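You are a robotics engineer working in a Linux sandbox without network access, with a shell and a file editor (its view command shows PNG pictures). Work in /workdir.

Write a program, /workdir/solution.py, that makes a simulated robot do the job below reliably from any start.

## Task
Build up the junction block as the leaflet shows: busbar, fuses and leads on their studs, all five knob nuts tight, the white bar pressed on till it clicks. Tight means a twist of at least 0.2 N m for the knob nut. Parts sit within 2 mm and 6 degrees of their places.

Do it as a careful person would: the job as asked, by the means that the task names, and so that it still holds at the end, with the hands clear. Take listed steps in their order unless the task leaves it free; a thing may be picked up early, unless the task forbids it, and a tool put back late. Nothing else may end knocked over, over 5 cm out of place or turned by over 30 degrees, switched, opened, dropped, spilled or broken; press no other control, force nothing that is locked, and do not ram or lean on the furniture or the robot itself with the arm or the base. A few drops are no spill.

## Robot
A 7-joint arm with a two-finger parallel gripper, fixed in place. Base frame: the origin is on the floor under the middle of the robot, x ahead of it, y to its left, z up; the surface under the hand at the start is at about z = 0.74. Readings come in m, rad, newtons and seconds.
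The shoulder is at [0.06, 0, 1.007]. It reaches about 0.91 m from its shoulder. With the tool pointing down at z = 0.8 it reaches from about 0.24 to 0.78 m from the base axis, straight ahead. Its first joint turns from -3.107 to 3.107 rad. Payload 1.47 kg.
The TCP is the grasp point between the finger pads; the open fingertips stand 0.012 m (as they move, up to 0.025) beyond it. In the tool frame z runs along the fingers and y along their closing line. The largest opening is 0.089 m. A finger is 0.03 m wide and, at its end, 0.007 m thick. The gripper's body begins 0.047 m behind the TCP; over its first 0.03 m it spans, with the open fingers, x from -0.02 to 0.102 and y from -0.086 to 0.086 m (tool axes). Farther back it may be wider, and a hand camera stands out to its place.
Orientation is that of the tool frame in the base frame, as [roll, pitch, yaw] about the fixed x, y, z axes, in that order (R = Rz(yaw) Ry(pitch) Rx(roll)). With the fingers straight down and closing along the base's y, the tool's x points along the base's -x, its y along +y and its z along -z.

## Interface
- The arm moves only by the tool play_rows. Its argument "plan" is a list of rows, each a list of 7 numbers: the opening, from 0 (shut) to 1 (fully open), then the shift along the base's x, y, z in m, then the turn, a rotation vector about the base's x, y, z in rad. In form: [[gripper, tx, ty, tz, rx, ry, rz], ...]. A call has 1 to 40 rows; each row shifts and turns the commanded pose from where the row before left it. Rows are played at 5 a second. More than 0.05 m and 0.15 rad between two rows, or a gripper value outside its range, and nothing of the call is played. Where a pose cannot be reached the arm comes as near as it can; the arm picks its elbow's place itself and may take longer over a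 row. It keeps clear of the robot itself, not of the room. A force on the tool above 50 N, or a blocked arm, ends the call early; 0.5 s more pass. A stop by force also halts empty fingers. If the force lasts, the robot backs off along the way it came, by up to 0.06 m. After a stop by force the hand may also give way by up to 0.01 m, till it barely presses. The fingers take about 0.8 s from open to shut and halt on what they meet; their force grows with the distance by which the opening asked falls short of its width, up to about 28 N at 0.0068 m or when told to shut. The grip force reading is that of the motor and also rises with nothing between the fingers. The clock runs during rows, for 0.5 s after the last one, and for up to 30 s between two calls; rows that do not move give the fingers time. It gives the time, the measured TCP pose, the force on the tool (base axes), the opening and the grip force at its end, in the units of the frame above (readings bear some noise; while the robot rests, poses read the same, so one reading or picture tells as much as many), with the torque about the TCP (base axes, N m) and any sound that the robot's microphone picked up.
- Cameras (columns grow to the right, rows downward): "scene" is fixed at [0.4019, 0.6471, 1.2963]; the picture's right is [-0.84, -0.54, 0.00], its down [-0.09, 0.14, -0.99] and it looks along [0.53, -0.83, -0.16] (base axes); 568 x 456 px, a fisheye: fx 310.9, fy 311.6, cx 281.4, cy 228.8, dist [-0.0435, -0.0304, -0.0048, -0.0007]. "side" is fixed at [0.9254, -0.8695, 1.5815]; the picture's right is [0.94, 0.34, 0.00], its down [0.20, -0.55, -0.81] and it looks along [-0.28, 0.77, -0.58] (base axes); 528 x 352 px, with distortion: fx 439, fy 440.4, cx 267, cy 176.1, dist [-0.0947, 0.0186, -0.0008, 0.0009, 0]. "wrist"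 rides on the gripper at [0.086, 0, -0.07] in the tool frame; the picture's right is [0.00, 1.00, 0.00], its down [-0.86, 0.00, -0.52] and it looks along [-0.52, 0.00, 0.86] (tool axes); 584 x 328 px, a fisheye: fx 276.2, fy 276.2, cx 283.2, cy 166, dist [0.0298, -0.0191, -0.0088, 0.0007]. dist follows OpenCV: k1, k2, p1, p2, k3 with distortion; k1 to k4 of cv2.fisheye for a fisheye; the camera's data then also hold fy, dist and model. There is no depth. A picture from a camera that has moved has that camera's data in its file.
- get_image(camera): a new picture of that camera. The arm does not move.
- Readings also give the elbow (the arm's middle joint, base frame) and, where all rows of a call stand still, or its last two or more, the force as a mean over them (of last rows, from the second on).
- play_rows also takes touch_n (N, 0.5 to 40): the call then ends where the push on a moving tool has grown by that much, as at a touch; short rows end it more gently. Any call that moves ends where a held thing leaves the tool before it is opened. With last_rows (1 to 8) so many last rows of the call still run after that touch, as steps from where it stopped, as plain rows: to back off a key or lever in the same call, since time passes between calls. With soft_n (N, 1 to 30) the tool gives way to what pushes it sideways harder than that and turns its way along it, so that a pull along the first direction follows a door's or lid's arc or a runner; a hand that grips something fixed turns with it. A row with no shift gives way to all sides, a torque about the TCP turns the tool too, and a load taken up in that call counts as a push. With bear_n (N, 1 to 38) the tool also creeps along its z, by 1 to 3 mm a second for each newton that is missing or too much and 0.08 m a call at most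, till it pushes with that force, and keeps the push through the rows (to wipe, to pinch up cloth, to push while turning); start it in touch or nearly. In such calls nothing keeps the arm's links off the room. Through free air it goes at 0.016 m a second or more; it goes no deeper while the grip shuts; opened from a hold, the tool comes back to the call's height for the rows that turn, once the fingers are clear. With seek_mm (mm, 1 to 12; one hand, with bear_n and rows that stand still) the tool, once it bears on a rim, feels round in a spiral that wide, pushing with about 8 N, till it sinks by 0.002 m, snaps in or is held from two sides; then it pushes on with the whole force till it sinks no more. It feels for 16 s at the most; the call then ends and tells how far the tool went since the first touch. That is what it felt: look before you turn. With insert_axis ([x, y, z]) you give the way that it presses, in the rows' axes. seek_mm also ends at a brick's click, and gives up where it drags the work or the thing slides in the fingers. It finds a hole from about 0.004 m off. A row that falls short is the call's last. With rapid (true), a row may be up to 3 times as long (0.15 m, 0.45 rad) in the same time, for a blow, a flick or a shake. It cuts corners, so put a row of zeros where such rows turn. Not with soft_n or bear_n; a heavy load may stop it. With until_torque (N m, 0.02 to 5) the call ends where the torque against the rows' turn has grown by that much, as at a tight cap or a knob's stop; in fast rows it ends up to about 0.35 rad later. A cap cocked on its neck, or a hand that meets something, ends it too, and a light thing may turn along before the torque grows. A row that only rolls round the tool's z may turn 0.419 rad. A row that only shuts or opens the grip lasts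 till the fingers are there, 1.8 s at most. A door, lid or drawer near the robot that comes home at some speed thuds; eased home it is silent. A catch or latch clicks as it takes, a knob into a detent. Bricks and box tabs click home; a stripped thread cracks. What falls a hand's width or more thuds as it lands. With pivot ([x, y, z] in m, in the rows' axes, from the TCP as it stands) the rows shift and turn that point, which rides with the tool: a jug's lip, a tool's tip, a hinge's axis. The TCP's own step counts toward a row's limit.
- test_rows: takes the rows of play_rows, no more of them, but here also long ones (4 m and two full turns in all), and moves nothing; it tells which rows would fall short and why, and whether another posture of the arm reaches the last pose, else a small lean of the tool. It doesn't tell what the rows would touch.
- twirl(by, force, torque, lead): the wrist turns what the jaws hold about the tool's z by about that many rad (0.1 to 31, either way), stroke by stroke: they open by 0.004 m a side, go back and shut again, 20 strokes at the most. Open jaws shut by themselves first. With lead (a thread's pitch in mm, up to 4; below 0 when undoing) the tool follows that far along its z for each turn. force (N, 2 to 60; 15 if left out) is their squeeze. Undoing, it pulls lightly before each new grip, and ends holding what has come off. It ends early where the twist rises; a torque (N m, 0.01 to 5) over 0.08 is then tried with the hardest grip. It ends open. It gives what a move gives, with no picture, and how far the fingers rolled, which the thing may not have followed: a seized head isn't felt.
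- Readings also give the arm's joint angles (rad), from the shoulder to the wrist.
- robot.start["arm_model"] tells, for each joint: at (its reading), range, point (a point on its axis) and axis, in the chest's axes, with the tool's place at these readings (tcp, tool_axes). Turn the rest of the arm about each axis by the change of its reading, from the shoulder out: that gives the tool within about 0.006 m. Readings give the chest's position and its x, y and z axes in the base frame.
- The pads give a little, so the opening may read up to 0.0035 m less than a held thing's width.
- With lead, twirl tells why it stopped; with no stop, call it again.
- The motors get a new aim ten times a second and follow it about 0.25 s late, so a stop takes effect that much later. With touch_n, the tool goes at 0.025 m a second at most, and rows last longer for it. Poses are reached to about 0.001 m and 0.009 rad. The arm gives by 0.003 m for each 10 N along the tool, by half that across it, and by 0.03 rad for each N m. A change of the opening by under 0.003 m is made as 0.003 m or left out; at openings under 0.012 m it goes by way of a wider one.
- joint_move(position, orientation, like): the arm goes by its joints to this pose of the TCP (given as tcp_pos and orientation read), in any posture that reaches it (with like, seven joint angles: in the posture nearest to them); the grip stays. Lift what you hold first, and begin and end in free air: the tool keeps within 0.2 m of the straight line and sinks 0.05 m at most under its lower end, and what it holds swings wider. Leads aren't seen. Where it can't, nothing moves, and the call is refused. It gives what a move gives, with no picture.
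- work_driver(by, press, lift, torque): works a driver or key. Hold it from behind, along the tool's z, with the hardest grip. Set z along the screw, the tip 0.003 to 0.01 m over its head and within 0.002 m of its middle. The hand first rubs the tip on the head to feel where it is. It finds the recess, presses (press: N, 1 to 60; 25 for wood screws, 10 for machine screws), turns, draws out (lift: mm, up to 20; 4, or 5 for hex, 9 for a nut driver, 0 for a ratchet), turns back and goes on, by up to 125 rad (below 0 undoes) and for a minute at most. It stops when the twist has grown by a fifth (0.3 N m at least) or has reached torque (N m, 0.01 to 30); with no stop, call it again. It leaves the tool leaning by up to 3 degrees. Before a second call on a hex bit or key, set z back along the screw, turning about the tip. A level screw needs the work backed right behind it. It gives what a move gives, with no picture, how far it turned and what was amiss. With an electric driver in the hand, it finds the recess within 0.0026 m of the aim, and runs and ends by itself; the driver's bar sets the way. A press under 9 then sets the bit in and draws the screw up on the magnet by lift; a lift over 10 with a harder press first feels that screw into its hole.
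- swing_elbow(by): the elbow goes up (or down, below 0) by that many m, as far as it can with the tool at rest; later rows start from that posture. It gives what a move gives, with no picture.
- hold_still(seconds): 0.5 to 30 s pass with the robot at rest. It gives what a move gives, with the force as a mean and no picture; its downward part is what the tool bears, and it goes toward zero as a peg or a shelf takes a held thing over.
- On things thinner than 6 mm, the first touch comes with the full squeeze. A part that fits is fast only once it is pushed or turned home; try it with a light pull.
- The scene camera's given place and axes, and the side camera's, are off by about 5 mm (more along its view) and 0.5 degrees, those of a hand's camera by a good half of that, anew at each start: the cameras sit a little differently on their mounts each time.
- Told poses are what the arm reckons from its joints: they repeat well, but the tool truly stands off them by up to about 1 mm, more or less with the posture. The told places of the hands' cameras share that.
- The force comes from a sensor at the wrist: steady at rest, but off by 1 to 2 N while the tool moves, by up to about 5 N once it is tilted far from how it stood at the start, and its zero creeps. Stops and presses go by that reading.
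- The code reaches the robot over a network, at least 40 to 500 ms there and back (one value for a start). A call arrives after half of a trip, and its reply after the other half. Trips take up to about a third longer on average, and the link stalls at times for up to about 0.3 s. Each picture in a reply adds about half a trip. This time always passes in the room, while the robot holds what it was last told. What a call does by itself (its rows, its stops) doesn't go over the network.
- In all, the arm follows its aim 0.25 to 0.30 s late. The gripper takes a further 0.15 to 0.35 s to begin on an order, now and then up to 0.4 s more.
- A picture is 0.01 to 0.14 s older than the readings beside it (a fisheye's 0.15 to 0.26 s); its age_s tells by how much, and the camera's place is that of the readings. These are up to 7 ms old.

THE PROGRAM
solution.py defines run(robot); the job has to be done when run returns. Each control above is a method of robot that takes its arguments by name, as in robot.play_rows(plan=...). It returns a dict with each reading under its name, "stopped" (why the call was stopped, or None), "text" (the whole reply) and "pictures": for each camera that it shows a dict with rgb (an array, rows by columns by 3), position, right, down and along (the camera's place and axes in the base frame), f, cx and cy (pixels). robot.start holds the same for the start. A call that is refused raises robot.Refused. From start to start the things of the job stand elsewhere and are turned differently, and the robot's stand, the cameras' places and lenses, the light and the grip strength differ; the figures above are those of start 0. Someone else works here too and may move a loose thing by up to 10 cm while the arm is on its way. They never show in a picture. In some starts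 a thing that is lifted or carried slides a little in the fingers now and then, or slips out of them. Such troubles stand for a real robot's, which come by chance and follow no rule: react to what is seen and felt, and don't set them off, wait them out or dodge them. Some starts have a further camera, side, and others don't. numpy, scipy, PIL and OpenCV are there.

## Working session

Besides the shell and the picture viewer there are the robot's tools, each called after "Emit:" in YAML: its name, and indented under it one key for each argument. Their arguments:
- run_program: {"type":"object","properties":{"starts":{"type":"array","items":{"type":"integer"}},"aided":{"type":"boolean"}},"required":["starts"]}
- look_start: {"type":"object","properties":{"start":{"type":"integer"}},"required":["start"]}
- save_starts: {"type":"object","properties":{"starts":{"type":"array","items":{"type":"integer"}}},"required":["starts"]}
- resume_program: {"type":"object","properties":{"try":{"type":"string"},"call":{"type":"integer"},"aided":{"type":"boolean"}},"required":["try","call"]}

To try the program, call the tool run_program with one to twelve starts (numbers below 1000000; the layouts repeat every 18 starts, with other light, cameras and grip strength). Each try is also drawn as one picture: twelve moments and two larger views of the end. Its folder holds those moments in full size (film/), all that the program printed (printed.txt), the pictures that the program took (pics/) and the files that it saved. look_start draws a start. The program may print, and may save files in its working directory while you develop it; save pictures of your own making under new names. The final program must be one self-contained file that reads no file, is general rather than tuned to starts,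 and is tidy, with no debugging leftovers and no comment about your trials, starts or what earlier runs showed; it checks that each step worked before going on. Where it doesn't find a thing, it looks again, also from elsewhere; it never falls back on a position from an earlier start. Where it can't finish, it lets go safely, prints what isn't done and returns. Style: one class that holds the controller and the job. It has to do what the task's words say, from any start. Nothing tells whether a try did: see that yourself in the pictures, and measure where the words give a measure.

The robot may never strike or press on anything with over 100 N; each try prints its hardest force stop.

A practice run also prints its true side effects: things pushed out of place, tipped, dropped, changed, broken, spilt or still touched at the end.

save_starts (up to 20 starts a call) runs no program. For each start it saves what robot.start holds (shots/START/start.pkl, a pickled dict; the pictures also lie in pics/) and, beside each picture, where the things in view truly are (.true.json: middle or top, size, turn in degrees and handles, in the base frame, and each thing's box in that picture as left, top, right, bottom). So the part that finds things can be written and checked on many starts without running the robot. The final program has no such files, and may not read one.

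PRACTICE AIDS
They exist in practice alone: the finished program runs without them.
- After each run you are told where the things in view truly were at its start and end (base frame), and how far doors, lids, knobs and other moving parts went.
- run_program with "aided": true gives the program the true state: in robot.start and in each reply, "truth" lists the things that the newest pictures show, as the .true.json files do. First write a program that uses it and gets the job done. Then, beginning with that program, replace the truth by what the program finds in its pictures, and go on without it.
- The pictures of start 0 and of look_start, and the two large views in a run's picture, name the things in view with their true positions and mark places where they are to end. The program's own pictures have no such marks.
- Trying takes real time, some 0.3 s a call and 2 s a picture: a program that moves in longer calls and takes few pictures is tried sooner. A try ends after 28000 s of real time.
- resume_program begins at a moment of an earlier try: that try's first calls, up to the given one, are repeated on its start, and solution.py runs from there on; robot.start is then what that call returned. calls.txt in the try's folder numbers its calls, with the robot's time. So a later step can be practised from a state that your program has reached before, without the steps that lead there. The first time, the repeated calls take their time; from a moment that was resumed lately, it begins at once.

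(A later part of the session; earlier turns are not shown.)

```bash
cd /workdir && sed -n 1,420p src/c_job.py
```

```text
# ------------------------------------------------------------------------------------------ job

SHOULDER = np.array([60.0, 0.0, 1007.0])
ARM_REACH = 642.0       # from the shoulder to the wrist, with the elbow not quite straight
WRIST = (247.0, 76.0)   # how far the wrist lies behind the TCP, and off the tool's axis
ROLL_LIMIT = 2.7        # of the camera, either way from pointing away from the shoulder
PITCH_LIMITS = (-0.52, 1.08)
THREAD = 1.25           # the studs' pitch
STROKE = 4.9            # one turn of the wrist on a nut

# The leaflet's steps in their order: each part and its place in the block's frame.
STEPS = [('busbar', shift(0, 0, 40) @ turn(z=pi / 2)),
         ('blue fuse', shift(-25.5, -55, 40)), ('yellow fuse', shift(-25.5, 55, 40)),
         ('blue lead', shift(-51, -55, 44.7)), ('yellow lead', shift(-51, 55, 44.7)),
         ('red lead', shift(0, 0, 43.5)),
         ('nut', shift(0, 55, 44.3)), ('nut', shift(0, 0, 46)), ('nut', shift(0, -55, 44.3)),
         ('nut', shift(-51, 55, 47.2)), ('nut', shift(-51, -55, 47.2)),
         ('bar', shift(-136, 0, 59) @ turn(z=pi / 2))]

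# For each kind of part: its width in the jaws, the point that is gripped, how far the fingertips
# pass that point, other places along the part to grip it by, its turns onto itself, how far over
# its place it hangs clear of the studs, and how far over it it may come to rest once it is on them.
KINDS = {
    'busbar': Record(width=20, point=(0, 0, 1.5), depth=4, others=(-25, 25), turns=2, hover=21, rest=4.5),
    'fuse': Record(width=19, point=(0, 0, 6.8), depth=1.8, others=(-8, 8), turns=2, hover=20, rest=4.5),
    'lead': Record(width=13, point=(-44, 0, 6.3), depth=4.8, others=(12, -25, -55), turns=1, hover=22,
                   rest=4.5),
    'nut': Record(width=26.6, point=(0, 0, 20.5), depth=4.5, others=(), turns=24, hover=15, rest=11),
    'bar': Record(width=16, point=(0, 0, 7), depth=4, others=(-65, -35, 35, 65), turns=2, hover=17, rest=7),
}
NUDGES = [(0, 0), (0, 0), (0.8, 0), (-0.8, 0), (0, 0.8), (0, -0.8), (1.6, 0), (-1.6, 0)]
NECK = Record(width=16, point=(0, 0, 4), depth=3.5)

LYING = (3, 3, 1e-3, 1e-4, 1e-4, 0.05)      # how far a pose may be off, for fit_edges
LOOSE = (3, 3, 3, 0.1, 0.1, 0.1)
SETTLED = (0.5, 0.5, 1e-3, 1e-4, 1e-4, 0.002)
GRIPPED = (0.6, 0.2, 0.02, 0.003, 0.003, 0.003)
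SLIPPED = (3, 0.2, 3, 0.01, 0.1, 0.01)


def telling_materials(name):
    return {'block': ['slate'], 'board': ['white'], 'busbar': ['copper'], 'bar': ['white'],
            'nut': ['black', 'brass']}.get(name, name.split()[:1])


def lowest(thing):
    return carried(thing.pose, thing.shape.corners)[:, 2].min()


def middle(thing):
    return carried(thing.pose, thing.shape.middle)


def resting(shape, attitude, x, y, z):
    """The pose of the shape in that attitude, with its middle over (x, y), standing at height z."""
    centre = carried(attitude, shape.middle)
    return shift(x - centre[0], y - centre[1], z - carried(attitude, shape.corners)[:, 2].min()) @ attitude


def arm_state(tool):
    """The tool's azimuth, radius and height round the shoulder, its roll and its lean."""
    offset = tool[:3, 3] - SHOULDER
    local = turn(z=-bearing(offset)) @ tool
    axis = np.cross([0, 0, -1], local[:3, 2])
    lean = axis / (norm(axis) + 1e-12) * (pi - tilt(tool))
    roll = bearing((turn(*-lean) @ local)[:3, 0])
    return np.array([bearing(offset), norm(offset[:2]), tool[2, 3], roll, *lean[:2]])


def arm_pose(azimuth, radius, z, roll, lean_x, lean_y):
    return (shift(*SHOULDER[:2]) @ turn(z=azimuth) @ shift(radius, 0, z) @ turn(lean_x, lean_y)
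            @ hand(roll))


def wrist(tool):
    side = carried(inv(tool), SHOULDER)[:2]
    return carried(tool, [*side / norm(side) * WRIST[1], -WRIST[0]])


def in_reach(tool):
    return 230 < norm(wrist(tool) - SHOULDER) < ARM_REACH and abs(arm_state(tool)[3]) < ROLL_LIMIT


def straight(start, end, step, angle=0.14):
    """Poses from start to end, at most step and angle apart."""
    move, rotation = end[:3, 3] - start[:3, 3], rotation_vector(end @ inv(start))
    count = max(1, int(np.ceil(max(norm(move) / step, norm(rotation) / angle))))
    return [shift(*start[:3, 3] + part * move) @ turn(*part * rotation) @ shift(*-start[:3, 3]) @ start
            for part in np.arange(1, count + 1) / count]


def box_distance(points, low, high):
    outside = np.maximum(np.maximum(low - points, points - high), 0)
    return np.sqrt(np.einsum('ij,ij->i', outside, outside).min(initial=1e4))


class JunctionBlockJob:
    """Moves the arm, keeps track of the things on the table and does the leaflet's steps.

    A step that meets a setback raises RuntimeError; the part is then looked for and taken anew.
    """

    def __init__(self, robot):
        self.robot = robot
        self.note(robot.start)
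        self.aim = self.tool            # the commanded pose
        self.opening = FULL_OPENING     # the commanded opening
        self.balance = np.ones(3, np.float32)
        self.mount = np.eye(4)          # from the camera's told place to its true one
        self.camera_on_tool = inv(self.tool) @ self.view_of(robot.start).camera
        self.table_z = 740.0
        self.table = self.block = None
        self.things = []                # all that stands on the table
        self.held = None                # the part in the jaws; its grip is its pose in the tool
        self.to_do = list(STEPS)

    # ------------------------------------------------------------------------------------ moving

    def note(self, reply):
        roll, pitch, yaw = reply['orientation']
        self.tool = (shift(*1000 * np.array(reply['tcp_pos'])) @ turn(z=yaw) @ turn(y=pitch)
                     @ turn(x=roll))
        self.width = 1000 * reply['grip_width']
        self.reply = reply

    def play(self, poses, still=0, **options):
        """Moves the tool through the poses and tells whether it got to the last."""
        poses = [self.aim, *poses]
        poses += poses[-1:] * still
        for first in range(0, len(poses) - 1, 40):
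            batch = poses[first:first + 41]
            self.note(self.robot.play_rows(plan=self.rows(batch), **options))
            if self.reply['stopped'] or 'out of reach' in self.reply['text']:
                self.aim = self.tool
                return False
            self.aim = batch[-1]
        return True

    def rows(self, poses):
        return [[float(value) for value in (self.opening / FULL_OPENING, *(b - a)[:3, 3] / 1000,
                                            *rotation_vector(b @ inv(a)))]
                for a, b in zip(poses, poses[1:])]

    def glide(self, goal, way=None):
        """Moves through free air, straight or along the way, and makes sure that it arrives."""
        for _ in range(3):
            if not self.play(way or straight(self.aim, goal, 15), still=2):
                raise RuntimeError(f'a move ended early ({self.reply["stopped"] or "out of reach"})')
            # Contact leaves the commanded pose uncertain; the poses reached in free air restore it.
            error = inv(self.aim) @ self.tool
            if norm(error[:3, 3]) < 2 and norm(rotation_vector(error)) < 0.02:
                self.aim = self.aim @ shift(*0.3 * error[:3, 3]) @ turn(*0.3 * rotation_vector(error))
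                return
            self.aim, way = self.tool, None
        raise RuntimeError('the arm does not follow')

    def rise(self, height):
        self.glide(shift(z=height) @ self.aim)

    def bear(self, force, rows):
        """Pushes down with that force for a while, eases off and tells what was heard."""
        heard = ''
        for push in (force, 1):
            self.play([], still=rows, bear_n=push)
            heard += self.reply['text'].partition('heard:')[2]
        self.aim = shift(z=self.tool[2, 3] - self.aim[2, 3]) @ self.aim
        return heard

    def lower(self, z, touch):
        """Goes straight down to the height z or till it touches; tells how far short it stopped."""
        start = self.aim
        near, goal = (shift(z=min(z + above - start[2, 3], 0)) @ start for above in (10, 0))
        if not self.play(straight(start, near, 5) + straight(near, goal, 2), touch_n=touch):
            self.aim = shift(z=self.tool[2, 3] - start[2, 3]) @ start
        return self.aim[2, 3] - z

    def set_opening(self, opening):
        self.opening = min(opening, FULL_OPENING)
        self.play([], still=2)

    def cloud(self, without=None):
        """Points on the skin of all that the hand has to keep clear of."""
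        points = np.vstack([np.zeros((0, 3))] + [carried(thing.pose, thing.shape.skin)
                                                 for thing in self.known(without, self.held)])
        return points[points[:, 2] > self.table_z + 1]

    def clearance(self, tool, opening, cloud, load=None):
        """How near the hand in that pose, with the part in it, comes to the points."""
        points = carried(inv(tool), cloud)
        gap = norm(cloud - wrist(tool), axis=1).min(initial=200) - 55
        if load:
            gap = min(gap, box_distance(carried(inv(load.grip), points), load.shape.low, load.shape.high))
        points[:, 1] = abs(points[:, 1])
        points = points[(points[:, 1] < 130) & (abs(points[:, 0] - 40) < 120)]
        return min(gap, *(box_distance(points, *corners)
                          for corners in (*finger_boxes(opening), *HAND_BOXES)))

    def headroom(self, tool):
        """How far the hand's body and the wrist stay over the table."""
        corners = [corner for low, high in HAND_BOXES for corner in product(
            (low[0], high[0]), (-high[1], high[1]), (low[2], high[2]))]
        return min(carried(tool, corners)[:, 2].min(), wrist(tool)[2] - 55) - self.table_z

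    def route(self, goal):
        """A way to the goal, up, round the shoulder and down, that keeps clear of everything."""
        start, end, cloud = arm_state(self.aim), arm_state(goal), self.cloud()
        if start[3] * self.reply['joint angles'][6] > 1:
            start[3] -= np.sign(start[3]) * 2 * pi
        opening = max(self.opening, self.width)

        def leg(a, b, fineness=1):
            d = b - a
            count = int(np.ceil(fineness * max(norm([d[0] * max(a[1], b[1]), d[1], d[2]]) / 40,
                                               (abs(d[0] + d[3]) + norm(d[4:]) * (1 + abs(d[0]))) / 0.14)))
            return [arm_pose(*a + d * (i + 1) / count) for i in range(count)]

        def is_free(tool):
            loads = [Record(pose=tool @ self.held.grip, shape=self.held.shape)] if self.held else []
            return (norm(wrist(tool) - SHOULDER) < ARM_REACH + 3 and self.headroom(tool) > 40
                    and carried(tool, (0, 0, TIP))[2] > self.table_z + 42
                    and all(lowest(load) > self.table_z + 38 for load in loads)
                    and self.clearance(tool, opening, cloud, self.held) > 7)

        for radius, rise in product((900, 520, 420), (0, 15, 30, 50, 80, 120)):
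            z = max(start[2], end[2]) + rise
            stops = [[state[0], r, z, *state[3:]] for state, r in (
                (start, start[1]), (start, min(start[1], radius)),
                (end, min(end[1], radius)), (end, end[1]))]
            stops = np.array([start, *stops, end])
            if all(is_free(tool) for a, b in zip(stops[1:4], stops[2:5]) for tool in leg(a, b, 2)):
                return [tool for a, b in zip(stops, stops[1:]) for tool in leg(a, b)] or [goal]
        return None

    def travel(self, goal, then=None):
        """Goes to the goal if there is a way to it, and on from it to then; tells if there was."""
        way = self.route(goal)
        if way is None:
            return False
        trial = [self.aim, *way[::-1][::len(way) // 36 + 1][::-1], goal if then is None else then]
        if 'would fall short' in self.robot.test_rows(plan=self.rows(trial)):
            return False
        self.glide(goal, way)
        return True

    # ----------------------------------------------------------------------------------- looking

    def view_of(self, reply):
        return make_view(reply['pictures']['wrist'], self.tool, self.width, self.balance, self.mount)

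    def look(self):
        return self.view_of(self.robot.get_image(camera='wrist'))

    def known(self, *without):
        return [thing for thing in self.things if all(thing is not other for other in without)]

    def scenery(self, *without):
        return [self.table, *self.known(*without)]

    def look_around(self):
        """Pictures of the whole table, from high up."""
        self.opening, views = FULL_OPENING, []
        stops = list(zip(np.radians(np.arange(-72, 73, 24)), [0.9, 0.6] * 4))
        for azimuth, lean in stops if arm_state(self.aim)[0] < 0 else stops[::-1]:
            if self.travel(arm_pose(azimuth, 440, self.table_z + 330, 0, 0, -lean)):
                views.append(self.look())
        return views

    def look_at(self, target, count, distance, without=None):
        """Pictures of a point from so many sides."""
        self.opening, views, cloud = FULL_OPENING, [], self.cloud()
        choices = []
        for roll, pitch, farther in product(np.arange(-2.4, 2.5, 0.4), (0, 0.3, 0.6, 0.9), (1, 1.25, 1.6)):
            tool = hand(bearing(target - SHOULDER) + roll, pitch)
            camera = tool @ self.camera_on_tool
            tool = shift(*target - carried(camera, (0, 0, distance * farther))) @ tool
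            eye = carried(tool, self.camera_on_tool[:3, 3])
            if in_reach(tool) and self.clearance(tool, FULL_OPENING, cloud) > 20:
                covered = hidden(target + np.c_[ring(10, 6), np.zeros(6)], eye, self.known(without))
                choices.append(Record(tool=tool, ray=camera[:3, 2], roll=roll,
                                      cost=pitch + 2 * (farther - 1) + 4 * covered.mean()))
        rays = []
        while choices and len(views) < count:
            roll = arm_state(self.aim)[3]
            choices.sort(key=lambda choice: choice.cost + 0.15 * abs(choice.roll - roll) + sum(
                5 * max(0.75 - norm(choice.ray - ray), 0) for ray in rays))
            choice = choices.pop(0)
            if self.travel(choice.tool):
                views.append(self.look())
                rays.append(choice.ray)
        return views

    def add(self, name, shape, pose):
        self.things.append(Record(name=name, shape=shape, pose=pose, kind=KINDS.get(name.split()[-1]),
                                  grip=None, done=False))
        return self.things[-1]

    def search(self, name, shape, views, area, gain, width, without=None):
        """The best place for the shape among the unexplained patches of its material, or None."""
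        known, results = self.scenery(without), []
        attitudes = [turn(z=yaw) for yaw in np.linspace(0, 2 * pi, 72, endpoint=False)]
        if name == 'nut':
            attitudes = [np.eye(4), turn(x=pi)]
        z = self.table_z + (18 if name == 'busbar' else 0)
        mask = sum(gain[material].clip(0) for material in telling_materials(name)) > 0.35
        for outline in blobs(area, mask, width)[:10]:
            centre, sides, _ = cv2.minAreaRect(outline)
            if max(sides) > 0.4 * shape.radius and norm(centre - SHOULDER[:2]) < 930:
                poses = [resting(shape, attitude, *centre, z) for attitude in attitudes]
                step = max(1.5, shape.radius / 40)
                results += match(shape, poses, 25 + 0.3 * shape.radius, step, views, known)[:1]
        results = [result for result in results if result.news > 0.3 and result.right > 0.55]
        if not results:
            return None
        best = max(results, key=lambda result: result.news + result.right)
        return fit_edges(shape, best.pose, views, known[1:], LYING, searches=(3, 2, 1.5)).pose

    def read_table(self, views):
        """Finds the table, the block and all that is in the way."""
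        area = grid((300, 0, self.table_z), 950, 4)
        mats = blobs(area, mosaic(views, area, [])[1]['mat'] > 0.5, 20)
        if not mats:
            raise RuntimeError('the table was not found')
        (x, y), (length, depth), angle = cv2.minAreaRect(mats[0])
        top = box((4 - length / 2, length / 2 - 4), (4 - depth / 2, depth / 2 - 4), (-1, 0), 'mat')
        self.table = Record(shape=model([top], 200),
                            pose=shift(x, y, self.table_z) @ turn(z=np.radians(angle)))
        self.things = []
        gain = mosaic(views, area, self.scenery())[0]
        pose = self.search('block', SHAPES['block'], views, area, gain, 100)
        if pose is None:
            raise RuntimeError('the block was not found')
        self.block = self.add('block', SHAPES['block'], pose)
        for outline in blobs(area, gain['white'] > 0.4, 20)[:1]:
            leaflet = leaflet_model('white')
            poses = [resting(leaflet, turn(z=yaw), *outline.mean(0), self.table_z)
                     for yaw in np.arange(0, 2 * pi, 0.07)]
            pose = match(leaflet, poses, 200, 8, views, self.scenery())[0].pose
            pose = fit_edges(leaflet, pose, views, self.things, (10, 10, *LYING[2:]),
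                             searches=(8, 5, 3, 2)).pose
            self.add('leaflet', leaflet_model('any'), pose)
        gain = mosaic(views, area, self.scenery())[0]
        pose = self.search('board', SHAPES['board'], views, area, gain, 30)
        if pose is not None:
            self.add('board', SHAPES['board'], pose)
        gain = mosaic(views, area, self.scenery())[0]
        for outline in blobs(area, gain['any'] * (gain['mat'] == 0) > 0.6, 44):
            corners = cv2.boxPoints(cv2.minAreaRect(outline))
            corners += 12 * (corners - corners.mean(0)) / norm(corners - corners.mean(0), axis=1)[:, None]
            solid = prism(*[np.c_[corners, np.full(4, z)] for z in (0, 110)], 'any')
            self.add('clutter', model([solid], 10), shift(z=self.table_z))

    def find_parts(self, views):
        """Adds the parts that are not yet known."""
        area = grid((300, 0, self.table_z + 10), 950, 3)
        gain = mosaic(views, area, self.scenery())[0]
        names = [name for name, _ in STEPS] + ['green fuse']
        for name in sorted(set(names), key=lambda name: (-SHAPES[name].radius, name)):
            for _ in range(names.count(name) - sum(thing.name == name for thing in self.things)):
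                pose = self.search(name, SHAPES[name], views, area, gain, 12 if name == 'nut' else 7)
                if pose is not None:
                    self.add(name, SHAPES[name], pose)

    def calibrate(self):
        """Measures the block from all sides, and with it how the camera sits on its mount."""
        block = self.block
        views = self.look_at(carried(block.pose, (-50, 0, 40)), 4, 210, block)
        fit = fit_edges(block.shape, block.pose, views, self.known(block), (5, 5, 3, *LYING[3:]),
                        mount_freedom=(3, 3, 3, 0.01, 0.01, 0.01), searches=(10, 7, 5, 3, 2, 1.5))
        if fit.support < 0.3:
            raise RuntimeError('the block could not be measured')
        block.pose = fit.pose
        self.opening = 0
        deck = block.pose @ shift(-45, 0, DECK + TIP) @ hand(0)
        if not self.travel(shift(z=35) @ deck) or self.lower(deck[2, 3] - 8, 3) < 1:
            raise RuntimeError('the height of the block could not be felt')
        self.bear(3, 4)
        self.table_z = self.tool[2, 3] - TIP - DECK
        self.rise(45)
        for thing in self.scenery():
            thing.pose[2, 3] = self.table_z
        for view in views:
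            view.camera = view.camera @ fit.mount
        refit = fit_edges(block.shape, block.pose, views, self.known(block), LYING,
                          mount_freedom=(2, 2, 2, 0.005, 0.005, 0.005))
        block.pose, self.mount = refit.pose, fit.mount @ refit.mount

    def take_stock(self):
        """Finds everything on the table."""
        views = self.look_around()
        self.balance = colour_balance(views)
        for view in views:
            view.image *= self.balance
        self.read_table(views)
        self.calibrate()
        for view in views:
            view.camera = view.camera @ self.mount
        for thing in self.things:
            if thing.name in ('board', 'leaflet'):
                thing.pose = fit_edges(thing.shape, thing.pose, views, self.known(thing), LYING).pose
        self.find_parts(views)

    def identify(self, part, views):
        """Works out how the part lies near its known place; tells whether it is there."""
        shape, centre, known = part.shape, middle(part), self.scenery(part)
        cloud = self.cloud(part)
        distance = norm(cloud[:, :2] - centre[:2], axis=1)
        heights = {round(cloud[distance < reach, 2].max(initial=self.table_z) - self.table_z)
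                   for reach in (0, 5, 10, 18)} | ({18} if part.name == 'busbar' else set())
        if part.name == 'nut':
            attitudes = [np.eye(4), turn(x=pi)] + [
                turn(z=yaw) @ turn(y=lean) for yaw in np.arange(16) * pi / 8 for lean in (1.23, pi / 2)]
        else:
            attitudes = [turn(z=bearing(part.pose[:, 0]) + yaw + half)
                         for yaw in np.arange(-0.2, 0.21, 0.05) for half in (0, pi)[:3 - part.kind.turns]]
        poses = [resting(shape, attitude, *centre[:2], self.table_z + height)
                 for attitude in attitudes for height in heights]
        step = max(0.8, shape.radius / 70)
        fits = []
        guesses = [guess for guess in match(shape, poses, 16, step, views, known)[:4] if guess.score > 0]
        for guess in guesses:
```

```bash
cd /workdir && sed -n '421,$p' src/c_job.py; cat src/z_dev.py
```

```text
            lying, loose = (fit_edges(shape, guess.pose, views, known[1:], freedom)
                            for freedom in (LYING, LOOSE))
            apart = abs(lying.pose - loose.pose)[2] @ [shape.radius, shape.radius, 0, 1]
            for fit, doubt in [(lying, 0), (loose, 0.08)][:2 if apart > 3.5 else 1]:
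                fit.fill = match(shape, [fit.pose], step, step, views, known)[0]
                fit.merit = fit.support + fit.fill.right + fit.fill.score / guesses[0].score - doubt
                fits.append(fit)
        best = max(fits, key=lambda fit: fit.merit, default=None)
        trace('identify', part.name, best, fits, self)
        if best is None or best.fill.right < 0.7 or best.fill.news < 0.15 or best.support < 0.25:
            return False
        part.pose = best.pose
        return True

    def locate(self, part):
        """Measures the part from close by. If it is gone, looks for it farther and farther off."""
        for scope in ('near', 'wide', 'all', None):
            views = self.look_at(middle(part), 2, 150 + 0.4 * part.shape.radius, part)
            if self.identify(part, views):
                return
            area = grid((*middle(part)[:2], self.table_z + 10), 220, 2)
            if scope == 'wide':
                views = self.look_at(middle(part), 3, 320, part)
            elif scope == 'all':
                views, area = self.look_around(), grid((300, 0, self.table_z + 10), 950, 3)
            if scope:
                gain = mosaic(views, area, self.scenery(part))[0]
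                pose = self.search(part.name, part.shape, views, area, gain, 7, part)
                part.pose = part.pose if pose is None else pose
        self.things = self.known(part)
        raise RuntimeError('it was not found')

    def fit_grip(self, view, freedom, move=np.eye(4)):
        """Fits the held part to the view, from its known grip, moved between the pads."""
        part, pads = self.held, self.tool @ shift(z=TIP - 5)
        return fit_edges(part.shape, pads @ move @ inv(pads) @ self.tool @ part.grip, [view], [],
                         freedom, pads)

    def grip_has_held(self, view):
        """Measures how the held part sits in the jaws, and tells whether it has stayed put."""
        part = self.held
        firm = self.fit_grip(view, GRIPPED)
        fits = [self.fit_grip(view, SLIPPED, shift(x, 0, z) @ turn(y=pitch))
                for x, z, pitch in product((-8, -4, 0, 4, 8), (0, 4), (-0.2, 0, 0.2))]
        loose = max(fits, key=lambda fit: fit.support)
        before, after = (project(view, carried(pose, part.shape.corners))
                         for pose in (self.tool @ part.grip, loose.pose))
        slipped = norm(after - before, axis=1).mean() > 3 and loose.support > firm.support + 0.05
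        trace('inspect', part, firm, loose, norm(after - before, axis=1).mean(), self)
        part.grip = inv(self.tool) @ (loose if slipped else firm).pose
        return not slipped

    # ---------------------------------------------------------------------------------- gripping

    def grasps(self, part, tiers=4):
        """The hand's poses for taking the part that are in reach and clear, the best first.

        Tier 0 holds those that bring the part on: to its place, or a lying nut a quarter turn
        toward upright. The others only serve to move it to where one of those can be had.
        """
        kind, pose, cloud = part.kind, part.pose, self.cloud(part)
        pitches = (0, 0.3, -0.3, 0.55, 0.8, 1.0)
        if part.name != 'nut':
            headings = bearing(pose[:, 0]) + np.array([0, pi])
            choices = [(int(pitch != 0 or along != 0 or (kind.turns == 1 and heading != headings[0]))
                        + (abs(pitch) > 0.6) + 2 * (skew != 0), kind, along, 0, heading, pitch, skew)
                       for along, heading, pitch, skew in product(
                           (0, *kind.others), headings, pitches, (0, -0.3, 0.3, -0.6, 0.6))]
        elif tilt(pose) < 0.6:
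            choices = [(int(pitch != 0 or aside != 0) + (abs(pitch) > 0.6), kind, 0, aside, heading, pitch, 0)
                       for aside, heading, pitch in product((0, -7, 7), np.arange(24) * pi / 12, pitches)]
        elif tilt(pose) > 2.3:
            choices = [(int(pitch != PITCH_LIMITS[0]) + (abs(pitch) > 0.6), NECK, 0, aside, heading, pitch, 0)
                       for aside, heading, pitch in product((-4, -9), np.arange(24) * pi / 12,
                                                            (PITCH_LIMITS[0], *pitches))]
        else:
            rising = max(PITCH_LIMITS[1] - 0.05 - tilt(pose), PITCH_LIMITS[0])
            choices = [(int(pitch != rising or half != 0) + (abs(pitch) > 0.6) + 2 * (skew != 0), kind, 0, 0,
                        bearing(pose[:, 2]) + half, pitch, skew)
                       for half, pitch, skew in product((0, pi), (rising, *pitches), (0, -0.4, 0.4))]
        floor = lowest(part) + 1.3
        if part.name == 'busbar':
            floor -= 4 if floor > self.table_z + 16 else 0.8
        for tier in range(tiers):
            found = []
            for _, hold, along, aside, heading, pitch, skew in (c for c in choices if c[0] == tier):
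                point = carried(pose, np.add(hold.point, (along, 0, 0)))
                x = aside - 12 * max(np.sin(pitch), 0)
                square = shift(*point) @ hand(heading, pitch) @ shift(-x, 0, hold.depth - TIP)
                tips = carried(square, [(-15, 0, TIP), (15, 0, TIP)])[:, 2].min()
                square = shift(z=max(floor - tips, 0)) @ square
                tool = shift(*point) @ turn(z=skew) @ shift(*-point) @ square
                grip = inv(square) @ pose
                if not in_reach(tool) or self.headroom(tool) < 8:
                    continue
                for gap in (6, 3):
                    opening = (hold.width + 2 * gap) / np.cos(skew) + 30 * abs(np.tan(skew))
                    swung = Record(shape=part.shape, grip=grip) if skew else None
                    room = self.clearance(tool, opening, cloud, swung)
                    if room > 1.2:
                        cost = (max(6 - room, 0) + 6 - gap + 3 * abs(pitch) + 10 * abs(skew) + abs(along) / 30
                                + 0.3 * abs(arm_state(tool)[3] - 0.7 * arm_state(self.aim)[3]))
                        found.append(Record(tool=tool, grip=grip, opening=opening, width=hold.width,
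                                            cost=cost))
                        break
            yield from sorted(found, key=lambda grasp: grasp.cost)

    def pick(self, part):
        """Takes the part up from where it was measured."""
        for grasp in self.grasps(part):
            self.opening = grasp.opening
            if self.travel(shift(z=35) @ grasp.tool, grasp.tool):
                break
        else:
            raise RuntimeError('it cannot be gripped where it lies')
        view, known = self.look(), self.scenery(part)
        fit = fit_edges(part.shape, part.pose, [view], known[1:], (1, 1, *LYING[2:5], 0.02))
        fill = match(part.shape, [fit.pose], 1, 1, [view], known)
        trace('hover', part, fit, fill, grasp, self)
        if not fill or fill[0].right < 0.55 or fit.support < 0.2:
            raise RuntimeError('it is no longer where it was')
        tool, part.pose = fit.pose @ inv(part.pose) @ grasp.tool, fit.pose
        self.play(straight(self.aim, shift(z=30) @ tool, 10))
        short = self.lower(tool[2, 3], 4)
        if short > 2.5:
            raise RuntimeError('a finger met something on the way down')
        if short > 0:
            self.play([shift(z=0.7) @ self.aim])
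        self.set_opening(0)
        trace('gripped', part, short, self)
        if abs(self.width - grasp.width) > 2.5:
            raise RuntimeError('the jaws did not close on it')
        miss = carried(inv(tool), self.tool[:3, 3])
        part.grip, self.held = shift(-miss[0], 0, -miss[2]) @ grasp.grip, part
        fit = self.fit_grip(self.look(), GRIPPED)
        trace('reference', part, fit, self)
        part.grip = inv(self.tool) @ fit.pose
        self.rise(35)

    def release(self):
        """Opens the jaws and lifts them off."""
        if self.held:
            self.held.pose, self.held = self.tool @ self.held.grip, None
        self.set_opening(self.width + 8)
        self.rise(40)

    def resting_pitch(self, part):
        """The pitch of the hand at which the held part would stay as it is set down."""
        if part.name == 'nut':
            upright = np.arctan2(part.grip[0, 2], -part.grip[2, 2])
            pitches = wrapped(upright + np.array([0, -pi / 2, pi / 2, pi]))
        else:
            pitches = wrapped(np.arctan2(part.grip[2, 0], part.grip[0, 0]) + np.array([0, pi]))
        beyond = abs(pitches.clip(*PITCH_LIMITS) - pitches)
        return pitches.clip(*PITCH_LIMITS)[np.argmin(np.maximum(beyond, 0.3))]

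    def free_spots(self, part):
        """The hand's poses that set the held part down where it can be taken up well."""
        pitch, cloud = self.resting_pitch(part), self.cloud()
        spots = []
        for azimuth, radius in product(np.arange(-1.5, 1.51, 0.07), np.arange(380, 650, 35)):
            spot = arm_pose(azimuth, radius, self.table_z, 0, 0, 0)[:3, 3]
            inside = (self.table.shape.high - abs(carried(inv(self.table.pose), spot)))[:2].min()
            room = min(norm(cloud[:, :2] - spot[:2], axis=1).min(), inside - 0.7 * part.shape.radius)
            if room > 45:
                spots.append((norm(spot[:2] - self.aim[:2, 3]) + 5 * max(110 - room, 0), azimuth, spot))
        rolls = sorted(np.arange(-2.5, 2.6, 0.25), key=lambda roll: abs(abs(roll) - 1.5)
                       if abs(pitch) > 0.4 else abs(roll - 0.5 * arm_state(self.aim)[3]))
        for tiers, (_, azimuth, spot), roll in product((1, 2), sorted(spots, key=lambda s: s[0])[:40], rolls):
            pose = resting(part.shape, hand(azimuth + roll, pitch) @ part.grip, *spot)
            tool = pose @ inv(part.grip)
            if (in_reach(tool) and self.headroom(tool) > 8
                    and self.clearance(tool, self.width + 10, cloud, part) > 18
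                    and next(self.grasps(Record(**{**vars(part), 'pose': pose}), tiers), None)):
                yield tool

    def put_down(self):
        """Sets the held part down on a free patch of the table."""
        part = self.held
        for tool in self.free_spots(part):
            if not self.travel(shift(z=35) @ tool, tool):
                continue
            short = self.lower(tool[2, 3] - 6, 3)
            trace('down', part, short, self)
            if short < 12:
                return self.release()
            self.rise(35)
        raise RuntimeError('there is no room to set it down')

    # -------------------------------------------------------------------------------- assembling

    def seat_poses(self, part, place):
        """The hand's poses that bring the held part to its place, the best first."""
        cloud, turns = self.cloud(), part.kind.turns
        if part.name == 'nut' and (abs(carried(part.grip, part.kind.point)[0]) > 1.5
                                   or part.grip[2, 2] > -np.cos(0.05)):
            return []
        wanted = 2.5 if part.name == 'nut' else 0
        tools = [place @ turn(z=2 * pi * k / turns) @ inv(part.grip) for k in range(turns)]
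        tools = [tool for tool in tools if tilt(tool) > pi - 0.2 and in_reach(tool)]
        tools.sort(key=lambda tool: abs(arm_state(tool)[3] - wanted))
        return [tool for tool in tools[:3]
                if self.clearance(shift(z=3.5) @ tool, self.width + 6, cloud) > 0.5]

    def thread_on(self, part, place):
        """Lowers the held part onto its studs or pins; tells whether its grip allowed that."""
        hover = part.kind.hover
        if not any(self.travel(shift(z=hover) @ tool, tool) for tool in self.seat_poses(part, place)):
            return False
        for nudge in NUDGES:
            view = self.look()
            if not self.grip_has_held(view) and part.name == 'nut':
                return False
            part.pose = self.tool @ part.grip
            block = fit_edges(self.block.shape, self.block.pose, [view], self.known(self.block), SETTLED,
                              searches=(2, 1.5))
            target = block.pose @ inv(self.block.pose) @ place @ shift(*nudge)
            tool = min(self.seat_poses(part, target), key=lambda tool: norm(tool - self.aim), default=None)
            if tool is None or norm(rotation_vector(tool @ inv(self.aim))) > 0.5:
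                return False
            self.play(straight(self.aim, shift(z=hover - 2) @ tool, 10))
            short = self.lower(tool[2, 3] - 2, 4) - 2
            trace('thread', part, short, block, target, self)
            if short < part.kind.rest and (part.name != 'nut' or self.start_thread()):
                return True
            self.glide(shift(z=hover) @ tool)
        return False

    def stroke(self, start, angle):
        """The poses that turn a nut down its thread by the angle."""
        return [start @ turn(z=part * angle) @ shift(z=part * angle / (2 * pi) * THREAD)
                for part in np.arange(1, 13) / 12]

    def start_thread(self):
        """Turns the nut onto its stud and tries with a light pull whether the thread has taken."""
        start = self.aim
        free = self.play(self.stroke(start, STROKE), bear_n=4, until_torque=0.15)
        self.bear(1, 2)
        turned = self.aim
        fast = not self.play(straight(turned, shift(z=4) @ turned, 1), touch_n=3)
        trace('start', free, fast, (self.tool - start)[2, 3], (turned - start)[2, 3], self)
        if fast and self.reply['stopped'] and 'left the tool' in self.reply['stopped']:
            raise RuntimeError('it slipped out of the jaws')
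        self.aim = shift(z=self.tool[2, 3] - turned[2, 3]) @ turned
        if fast and free:
            return True
        angle = (arm_state(start)[3] - arm_state(turned)[3]) % (2 * pi)
        self.play(self.stroke(self.aim, -angle))
        return False

    def screw_down(self, place):
        """Runs the started nut down its stud in long strokes, then tightens it."""
        nut, self.held = self.held, None
        nut.pose = self.aim @ nut.grip
        left = nut.pose[2, 3] - place[2, 3]
        end = shift(*nut.pose[:2, 3] - self.aim[:2, 3]) @ self.aim
        while left > 1.6:
            self.set_opening(self.width + 8)
            self.glide(end)
            self.play([end @ turn(z=-part * STROKE) for part in np.arange(1, 13) / 12])
            self.set_opening(0)
            if abs(self.width - nut.kind.width) > 2.5:
                raise RuntimeError('it came off its stud')
            turned = self.play(self.stroke(self.aim, STROKE), until_torque=0.15)
            trace('stroke', left, turned, place, self)
            if not turned:
                break
            end, left = self.aim, left - STROKE / (2 * pi) * THREAD
        for _ in range(3):
            self.note(self.robot.twirl(by=12, force=15, lead=THREAD, torque=0.3))
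            self.aim, self.opening = self.tool, self.width
            trace('twirl', place, self)
            if 'torque asked for' in self.reply['text']:
                nut.pose = place
                return self.rise(40)
        raise RuntimeError('it did not come tight')

    def press_home(self, place):
        """Lets go of the bar on its pins and presses it down with shut fingers till it clicks."""
        self.release()
        self.set_opening(0)
        top = SHAPES['bar'].high[2]
        for along, force in ((0, 24), (0, 31), (0, 38), (-55, 34), (55, 34)):
            tool = min((place @ shift(along, 0, top + TIP) @ hand(heading) for heading in (0, pi)),
                       key=lambda tool: norm(tool - self.aim))
            self.glide(shift(z=15) @ tool)
            self.lower(tool[2, 3] - 4, 4)
            heard = self.bear(force, 9)
            trace('press', force, heard, tool, self)
            clicked = 'snap' in heard or 'click' in heard
            if clicked:
                self.rise(20)
                self.set_opening(40)
                return
        raise RuntimeError('it did not click')

    def is_seated(self, part, place):
        """Looks whether the part sits in its place."""
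        view, known = self.look(), self.scenery(part)
        fit = fit_edges(part.shape, place, [view], known[1:], LYING)
        fill = match(part.shape, [fit.pose], 1, 1, [view], known)
        error = inv(place) @ fit.pose
        trace('seated', part, fit, fill, error, self)
        return (bool(fill) and fill[0].right > 0.65 and fit.support > 0.2 and norm(error[:3, 3]) < 3
                and (part.name == 'nut' or abs(bearing(error[:, 0])) < 0.05))

    def next_part(self, name):
        """The loose part of that name that is easiest to take."""
        for _ in range(2):
            parts = [thing for thing in self.things if thing.name == name and not thing.done]
            if parts:
                return min(parts, key=lambda part: norm(middle(part) - self.block.pose[:3, 3])
                           + 300 * (tilt(part.pose) > 1))
            self.find_parts(self.look_around())
        raise RuntimeError('it was not found')

    def install(self, name, seat):
        """Puts one part in its place."""
        place, part, setback = self.block.pose @ seat, None, None
        for _ in range(12):
            try:
                if not any(part is thing for thing in self.things):
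                    part = self.next_part(name)
                self.locate(part)
                self.pick(part)
                if not self.thread_on(part, place):
                    self.put_down()
                    continue
                if name == 'nut':
                    self.screw_down(place)
                elif name == 'bar':
                    self.press_home(place)
                else:
                    self.release()
                if not self.is_seated(part, place):
                    raise RuntimeError('it does not sit in its place')
                part.pose, part.done = place, True
                return
            except RuntimeError as error:
                setback = error
                print(f'{name}: {error}')
                self.let_go()
        raise RuntimeError(f'{name}: {setback}')

    def let_go(self):
        """Frees the hand after a setback."""
        part = self.held
        if part and self.width < 0.4 * KINDS['lead'].width:
            x, y, _ = carried(self.tool @ part.grip, part.shape.middle)
            part.pose, self.held = resting(part.shape, self.tool @ part.grip, x, y, self.table_z), None
        if self.held:
            self.rise(20)
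            self.put_down()
        else:
            self.release()

    def run(self):
        try:
            self.take_stock()
            while self.to_do:
                self.install(*self.to_do[0])
                self.to_do.pop(0)
        except (RuntimeError, self.robot.Refused) as error:
            print(f'Stopped: {error}. Not done:', ', '.join(name for name, _ in self.to_do))
        else:
            print('The junction block is built up.')
        self.play(straight(self.aim, shift(z=60) @ self.aim, 30))


def run(robot):
    JunctionBlockJob(robot).run()


# ---- development only
import pickle, time, traceback, sys, zlib
np.set_printoptions(precision=2, suppress=True, linewidth=200)
LOG = []
TRACE = []
OUT = [None]


def say(*a):
    OUT[0].write(' '.join(str(x) for x in a) + '\n'); OUT[0].flush()


def p6(T):
    return f'[{T[0,3]:.1f} {T[1,3]:.1f} {T[2,3]:.1f} | {np.degrees(rotation_vector(T)).round(1)}]'


def true_error(name, pose, frame=np.eye(4)):
    truth = next((e[2]['truth'] for e in LOG[::-1] if e[0] == 'get_image' and e[2].get('truth')), [])
    words = name.replace('bar', 'clamp').replace('busclamp', 'busbar').split()
    c = carried(pose, SHAPES[name].middle)
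    cand = [t for t in truth if all(w in t['name'] for w in words) and 'board' not in t['name']]
    if not cand: return ''
    t = min(cand, key=lambda t: norm(1000 * np.array(t['centre']) - c))
    return f'TRUE {((1000 * np.array(t["centre"]) - c) @ frame[:3, :3]).round(1)} tilt {t.get("tilt")}'


def trace(tag, *a):
    J = a[-1]; r = J.reply; head = f'#{len(LOG)} t={r["t"]:.0f} {tag}'
    F = f'F={np.round(r.get("mean force", r["ft_force"]), 1)} Tz={r["ft_torque"][2]:.2f} w={J.width:.1f}'
    if tag == 'identify':
        b = a[1]
        say(head, a[0], 'none' if b is None else f'at {carried(b.pose, SHAPES[a[0]].middle).round(1)} yaw {np.degrees(bearing(b.pose[:,0])):.0f} tilt {np.degrees(tilt(b.pose)):.1f} sup {b.support:.2f} right {b.fill.right:.2f} news {b.fill.news:.2f}',
            [(int(np.degrees(tilt(f.pose))), round(float(f.merit), 2)) for f in a[2] if abs(tilt(f.pose) - tilt(b.pose)) > .1][:2], '' if b is None else true_error(a[0], b.pose))
        if b is not None: TRACE.append((len(LOG), tag, a[0], b.pose))
    elif tag in ('inspect', 'reference'):
        part = a[0]; pads = J.tool @ shift(z=TIP - 5); fits = [f for f in a[1:3] if hasattr(f, 'support')]
        d = [p6(inv(pads) @ f.pose @ inv(J.tool @ part.grip) @ pads) + f' {f.support:.2f}' for f in fits]
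        say(head, *d, f'px {a[3]:.1f}' if tag == 'inspect' else '', f'w={J.width:.1f}', true_error(part.name, J.tool @ part.grip, J.tool))
        TRACE.append((len(LOG), tag, part.name, fits[-1].pose)); TRACE.append((len(LOG), tag + '0', part.name, J.tool @ part.grip))
    elif tag == 'hover':
        part, fit, fill, g = a[:4]
        say(head, (carried(fit.pose, part.shape.middle) - middle(part)).round(2), f'sup {fit.support:.2f} right {fill[0].right if fill else -1:.2f} cost {g.cost:.1f} state {arm_state(g.tool)} q7 {r["joint angles"][6]}')
        TRACE.append((len(LOG), tag, part.name, fit.pose))
    elif tag in ('gripped', 'down'):
        say(head, f'short {a[1]:.1f}', F, arm_state(J.aim) if tag == 'down' else '')
    elif tag == 'thread':
        part, short, block, target = a[:4]
        say(head, f'short {short:.1f} block {(block.pose - J.block.pose)[:2, 3]} sup {block.support:.2f} off {((J.tool @ part.grip) - target)[:3, 3]}', F)
    elif tag == 'seated':
        part, fit, fill, error = a[:4]
        say(head, part.name, p6(error), f'sup {fit.support:.2f} right {fill[0].right if fill else -1:.2f}'); TRACE.append((len(LOG), tag, part.name, fit.pose))
    elif tag in ('stroke', 'twirl', 'press'):
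        extra = [l for l in r['text'].split('\n') if l.startswith(('heard', 'fingers', 'strokes'))]
        say(head, *[round(float(x), 1) if isinstance(x, float) else x for x in a[:-2]], (J.tool - a[-2])[:3, 3], F, (r['stopped'] or '')[:70], extra)
    else:
        say(head, *[round(float(x), 1) if isinstance(x, float) else x for x in a[:-1]], F)


class Recorder:
    def __init__(s, robot):
        s.robot = robot; s.start = robot.start; s.Refused = robot.Refused

    def __getattr__(s, name):
        def call(**k):
            r = getattr(s.robot, name)(**k)
            LOG.append((name, k, r))
            if name != 'test_rows' and name != 'get_image':
                odd = [l for l in r['text'].split('\n') if l.startswith('heard')]
                if odd or (r['stopped'] and 'as much as was asked' not in r['stopped']):
                    say(f'#{len(LOG)} t={r["t"]:.0f} !!', name, (r['stopped'] or '')[:160], odd, r['tcp_pos'], r['grip_width'])
            elif name == 'test_rows' and 'would fall short' in r:
                say(f'#{len(LOG)} test_rows', str(r['would fall short'])[:200])
            return r
        return call


def run(robot):
    import builtins
    OUT[0] = open('trace.txt', 'w')
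    globals()['print'] = lambda *a: (say(f'#{len(LOG)} PRINT', *a), builtins.print(*a))
    t = time.process_time()
    job = JunctionBlockJob(Recorder(robot))
    try:
        job.run()
    except Exception:
        say(traceback.format_exc()); builtins.print(traceback.format_exc()[-600:])
    finally:
        say('cpu', time.process_time() - t, 'table', job.table_z, 'mount', p6(job.mount), 'block', job.block and p6(job.block.pose))
        pickle.dump(dict(start=robot.start, log=LOG, trace=TRACE, mount=job.mount, balance=job.balance, things=[(t.name, t.pose, t.done) for t in job.things], table=job.table_z), open('log.pkl', 'wb'))
```

```bash
cd /workdir && cat dev/exp_seek.py; cat dev/lib.py; cat dev/ed.py; grep -n "thread" runs/011_start6/trace.txt | head -20
```

```text
import numpy as np
def run(robot):
    S=np.array(GOAL); r=robot.start
    pos=lambda: np.array(r['tcp_pos'])
    def go(p,**k):
        nonlocal r
        d=p-pos(); n=int(np.ceil(np.linalg.norm(d)/(.002 if k else .01)))+1
        r=robot.play_rows(plan=[[0,*map(float,d/n),0,0,0]]*n+([] if k else [[0]*7]*2),**k)
    for mode in ({'bear_n':6},{'bear_n':3,'seek_mm':3},{'bear_n':8,'seek_mm':3}):
      for off in ((1.1,0),(-.8,1.3),(2,-1)):
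        o=np.array([*off,0])/1000
        go(S+o+[0,0,.018]); go(S+o+[0,0,-.001],touch_n=3); a=pos(); t=r['t']
        if a[2]-S[2]>.005:
            r=robot.play_rows(plan=[[0]*7]*6,**mode)
        line=[l for l in r['text'].split('\n') if not l.startswith(('t:','tcp','ori','ft_','gr','joint','elbow','chest','mean','truth'))]
        tr=[(x['tilt'],x['foot_top_z']) for x in robot.get_image(camera='wrist')['truth'] if NAME in x['name']]
        print(mode,off,((a-S)*1000).round(1),((pos()-S)*1000).round(1),round(r['t']-t,1),r['ft_force'],str(line)[:200],tr)
        r=robot.play_rows(plan=[[0,0,0,.005,0,0,0]]*4+[[0]*7]*2)
import sys,glob,json,pickle,time,os
import numpy as np, cv2
np.set_printoptions(precision=2,suppress=True,linewidth=160)
src=''.join(open(f).read() for f in sorted(glob.glob('/workdir/src/[a-y]_*.py')))
open('/workdir/dev/sol.py','w').write(src)
sys.path.insert(0,'/workdir/dev')
from sol import *
import sol
def tool_of(r):
    o=r['orientation']; return shift(*1000*np.array(r['tcp_pos']))@turn(z=o[2])@turn(y=o[1])@turn(x=o[0])
def log_views(path,idx=None,mount=np.eye(4),bal=None):
    L=pickle.load(open(path,'rb')); L=L if idx is None else [L[i] for i in idx]
    V=[make_view(e['pic'],tool_of(e['state']),e['state']['grip_width']*1e3,np.ones(3,np.float32),mount) for e in L]
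    b=colour_balance(V) if bal is None else bal
    for v in V: v.image*=b
    return V,L
def survey(n): return log_views(glob.glob(f'/workdir/runs/00[678]_start{n}/log.pkl')[0])
def truths(n):
    out=[]
    lists=[e['truth'] or [] for e in pickle.load(open(glob.glob(f'/workdir/runs/00[678]_start{n}/log.pkl')[0],'rb'))]
    for l in lists:
        for t in l:
            if not any(o['name']==t['name'] and norm(np.subtract(o['centre'],t['centre']))<.01 for o in out): out.append(t)
    return out
def overlay(view,things,sc=2,crop=True,pad=15,known=(),gamma=.7):
    im=cv2.resize((255*(view.image[:,:,::-1].clip(0,255)/255.)**gamma).astype(np.uint8),None,fx=sc,fy=sc,interpolation=cv2.INTER_CUBIC); al=[]
    for t in things:
        m=visible_marks(view,t,[k for k in known if k is not t])
        if len(m):
            uv=project(view,carried(t.pose,m[:,:3])); al.append(uv)
            for u,v in (uv+.5)*sc-.5: cv2.circle(im,(int(round(u)),int(round(v))),0,(255,0,255),-1)
    if crop and al:
        uv=np.vstack(al); lo=np.maximum((uv.min(0)-pad)*sc,0).astype(int);hi=((uv.max(0)+pad)*sc).astype(int); im=im[lo[1]:hi[1],lo[0]:hi[0]]
    return np.ascontiguousarray(im[::-1,::-1])
def label(im,s): return cv2.putText(np.ascontiguousarray(im),str(s),(3,16),0,.55,(0,255,255),2)
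def tile(ims,name='/workdir/v/a.png',W=1800):
    rows=[[]];w=0
    for im in ims:
        if w+im.shape[1]>W and rows[-1]: rows.append([]);w=0
        rows[-1].append(im[:,:W]);w+=im.shape[1]
    out=[]
    for r in rows:
        h=max(i.shape[0] for i in r);out.append(np.hstack([np.pad(i,((0,h-i.shape[0]),(0,0),(0,0))) for i in r]))
    w=max(r.shape[1] for r in out)
    cv2.imwrite(name,np.vstack([np.pad(r,((0,0),(0,w-r.shape[1]),(0,0))) for r in out]))
PAL=np.array([(60,110,60),(0,0,0),(60,60,60),(255,255,255),(150,150,150),(0,255,255),(255,0,0),(0,0,255),(0,255,0),(0,110,220),(255,0,255)],np.uint8)
def classes(im):
    o=material_odds(im)[...,:-1].copy(); o[...,4]*=0; return PAL[o.argmax(2)]
def load_run(path):
    path=glob.glob(f'/workdir/runs/{path}')[0]
    return pickle.load(open(path+'/log.pkl','rb'))
def run_view(R,i,mount=None):
    """view of call number i (1-based as in trace)"""
    log=R['log']; assert log[i-1][0]=='get_image',log[i-1][0]
    st=next((e[2] for e in log[:i-1][::-1] if 'tcp_pos' in e[2]),R['start'])
    v=make_view(log[i-1][2]['pictures']['wrist'],tool_of(st),st['grip_width']*1e3,R['balance'],R['mount'] if mount is None else mount)
    v.tool=tool_of(st); v.width=st['grip_width']*1e3
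    return v
def p6(T): return f'[{T[0,3]:.2f} {T[1,3]:.2f} {T[2,3]:.2f} | {np.degrees(rotation_vector(T)).round(2)}]'
import re
def sub(path,old,new,count=1):
    p='/workdir/src/'+path; s=open(p).read()
    assert s.count(old)>=1,('missing',old[:70])
    assert count!=1 or s.count(old)==1,('multiple',old[:70])
    open(p,'w').write(s.replace(old,new))
def method(name,new,path='c_job.py',indent='    '):
    p='/workdir/src/'+path; s=open(p).read()
    m=re.search(r'^'+indent+r'def '+name+r'\(.*?(?=^\n+(?:'+indent+r'def |'+indent+r'# ---|def |class |# ---|[A-Z_]+ =)|\Z)',s,re.S|re.M)
    assert m,name
    open(p,'w').write(s[:m.start()]+(new.strip('\n')+'\n' if new else '')+s[m.end()+(0 if new else 1):])
12:#76 t=132 thread short 15.6 block [ 0.08 -0.47] sup 0.35 off [ 0.46 -0.61 15.54] F=[-0.3  0.1 -0.9] Tz=0.01 w=20.1
14:#80 t=136 thread short 14.3 block [-0.01  0.39] sup 0.36 off [ 0.38  0.52 14.27] F=[0.  0.5 0.3] Tz=0.02 w=20.1
16:#84 t=140 thread short 13.9 block [0.19 0.17] sup 0.39 off [ 0.01  0.45 13.88] F=[-0.3  0.1  0.7] Tz=0.03 w=20.1
18:#88 t=144 thread short 13.8 block [0.02 0.22] sup 0.39 off [-0.06 -0.59 13.84] F=[-0.4  0.1  0.2] Tz=0.01 w=20.1
20:#92 t=148 thread short 13.9 block [0.11 0.3 ] sup 0.36 off [ 0.21 -0.28 13.94] F=[-0.4  0.1  0.6] Tz=0.02 w=20.1
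22:#96 t=152 thread short 14.0 block [-0.1   0.41] sup 0.36 off [ 0.28 -0.56 14.04] F=[-0.7  0.1  0.4] Tz=0.00 w=20.1
24:#100 t=156 thread short 13.5 block [0.05 0.29] sup 0.36 off [-0.26 -0.38 13.51] F=[-0.3  0.1  0.4] Tz=0.01 w=20.1
26:#104 t=160 thread short 13.9 block [0.33 0.34] sup 0.35 off [ 0.03 -0.25 13.99] F=[-0.3  0.1  0.5] Tz=0.01 w=20.1
33:#129 t=195 thread short 14.7 block [0.03 0.16] sup 0.40 off [ 0.14  0.88 14.7 ] F=[ 0.   0.4 -0.6] Tz=0.01 w=20.1
35:#133 t=199 thread short 14.9 block [0.18 0.04] sup 0.40 off [ 0.3   1.11 14.91] F=[-0.5  0.4  0.4] Tz=0.01 w=20.1
37:#137 t=205 thread short 0.0 block [ 0.3  -0.07] sup 0.39 off [-0.01  0.6   0.01] F=[0.1 0.  0.6] Tz=0.00 w=20.1
44:#159 t=234 thread short 13.1 block [-0.73  0.07] sup 0.46 off [-0.53 -0.24 13.12] F=[-1.3  0.1  0.5] Tz=0.01 w=18.9
46:#163 t=238 thread short 12.8 block [-0.75  0.04] sup 0.47 off [-0.59 -0.05 12.81] F=[ 0.4  0.  -0.3] Tz=0.01 w=18.9
48:#167 t=242 thread short 13.6 block [-0.71 -0.07] sup 0.45 off [-0.88 -0.03 13.62] F=[-1.2  0.3  0.7] Tz=0.01 w=18.9
50:#171 t=247 thread short 0.0 block [-0.66 -0.06] sup 0.48 off [0.22 0.1  0.  ] F=[0.1 0.2 0.2] Tz=0.01 w=18.9
57:#193 t=276 thread short 13.5 block [-0.37  0.04] sup 0.55 off [-0.39 -0.2  13.5 ] F=[-0.7  0.   0. ] Tz=0.01 w=18.9
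59:#197 t=280 thread short 14.0 block [-0.38 -0.18] sup 0.48 off [ 0.8 -0.2 14. ] F=[0.1 0.4 0.7] Tz=0.01 w=18.9
61:#201 t=284 thread short 14.0 block [-0.36 -0.2 ] sup 0.46 off [ 0.28 -0.52 14.01] F=[0.1 0.  0.4] Tz=0.01 w=18.9
63:#205 t=289 thread short 0.3 block [-0.2  -0.06] sup 0.51 off [ 0.31 -0.17  0.31] F=[-0.2  0.4  0.6] Tz=0.01 w=18.9
76:#243 t=341 thread short 12.4 block [ 0.16 -0.2 ] sup 0.35 off [ 0.78 -0.32 12.52] F=[-0.6  0.5  0.4] Tz=0.01 w=12.8
```

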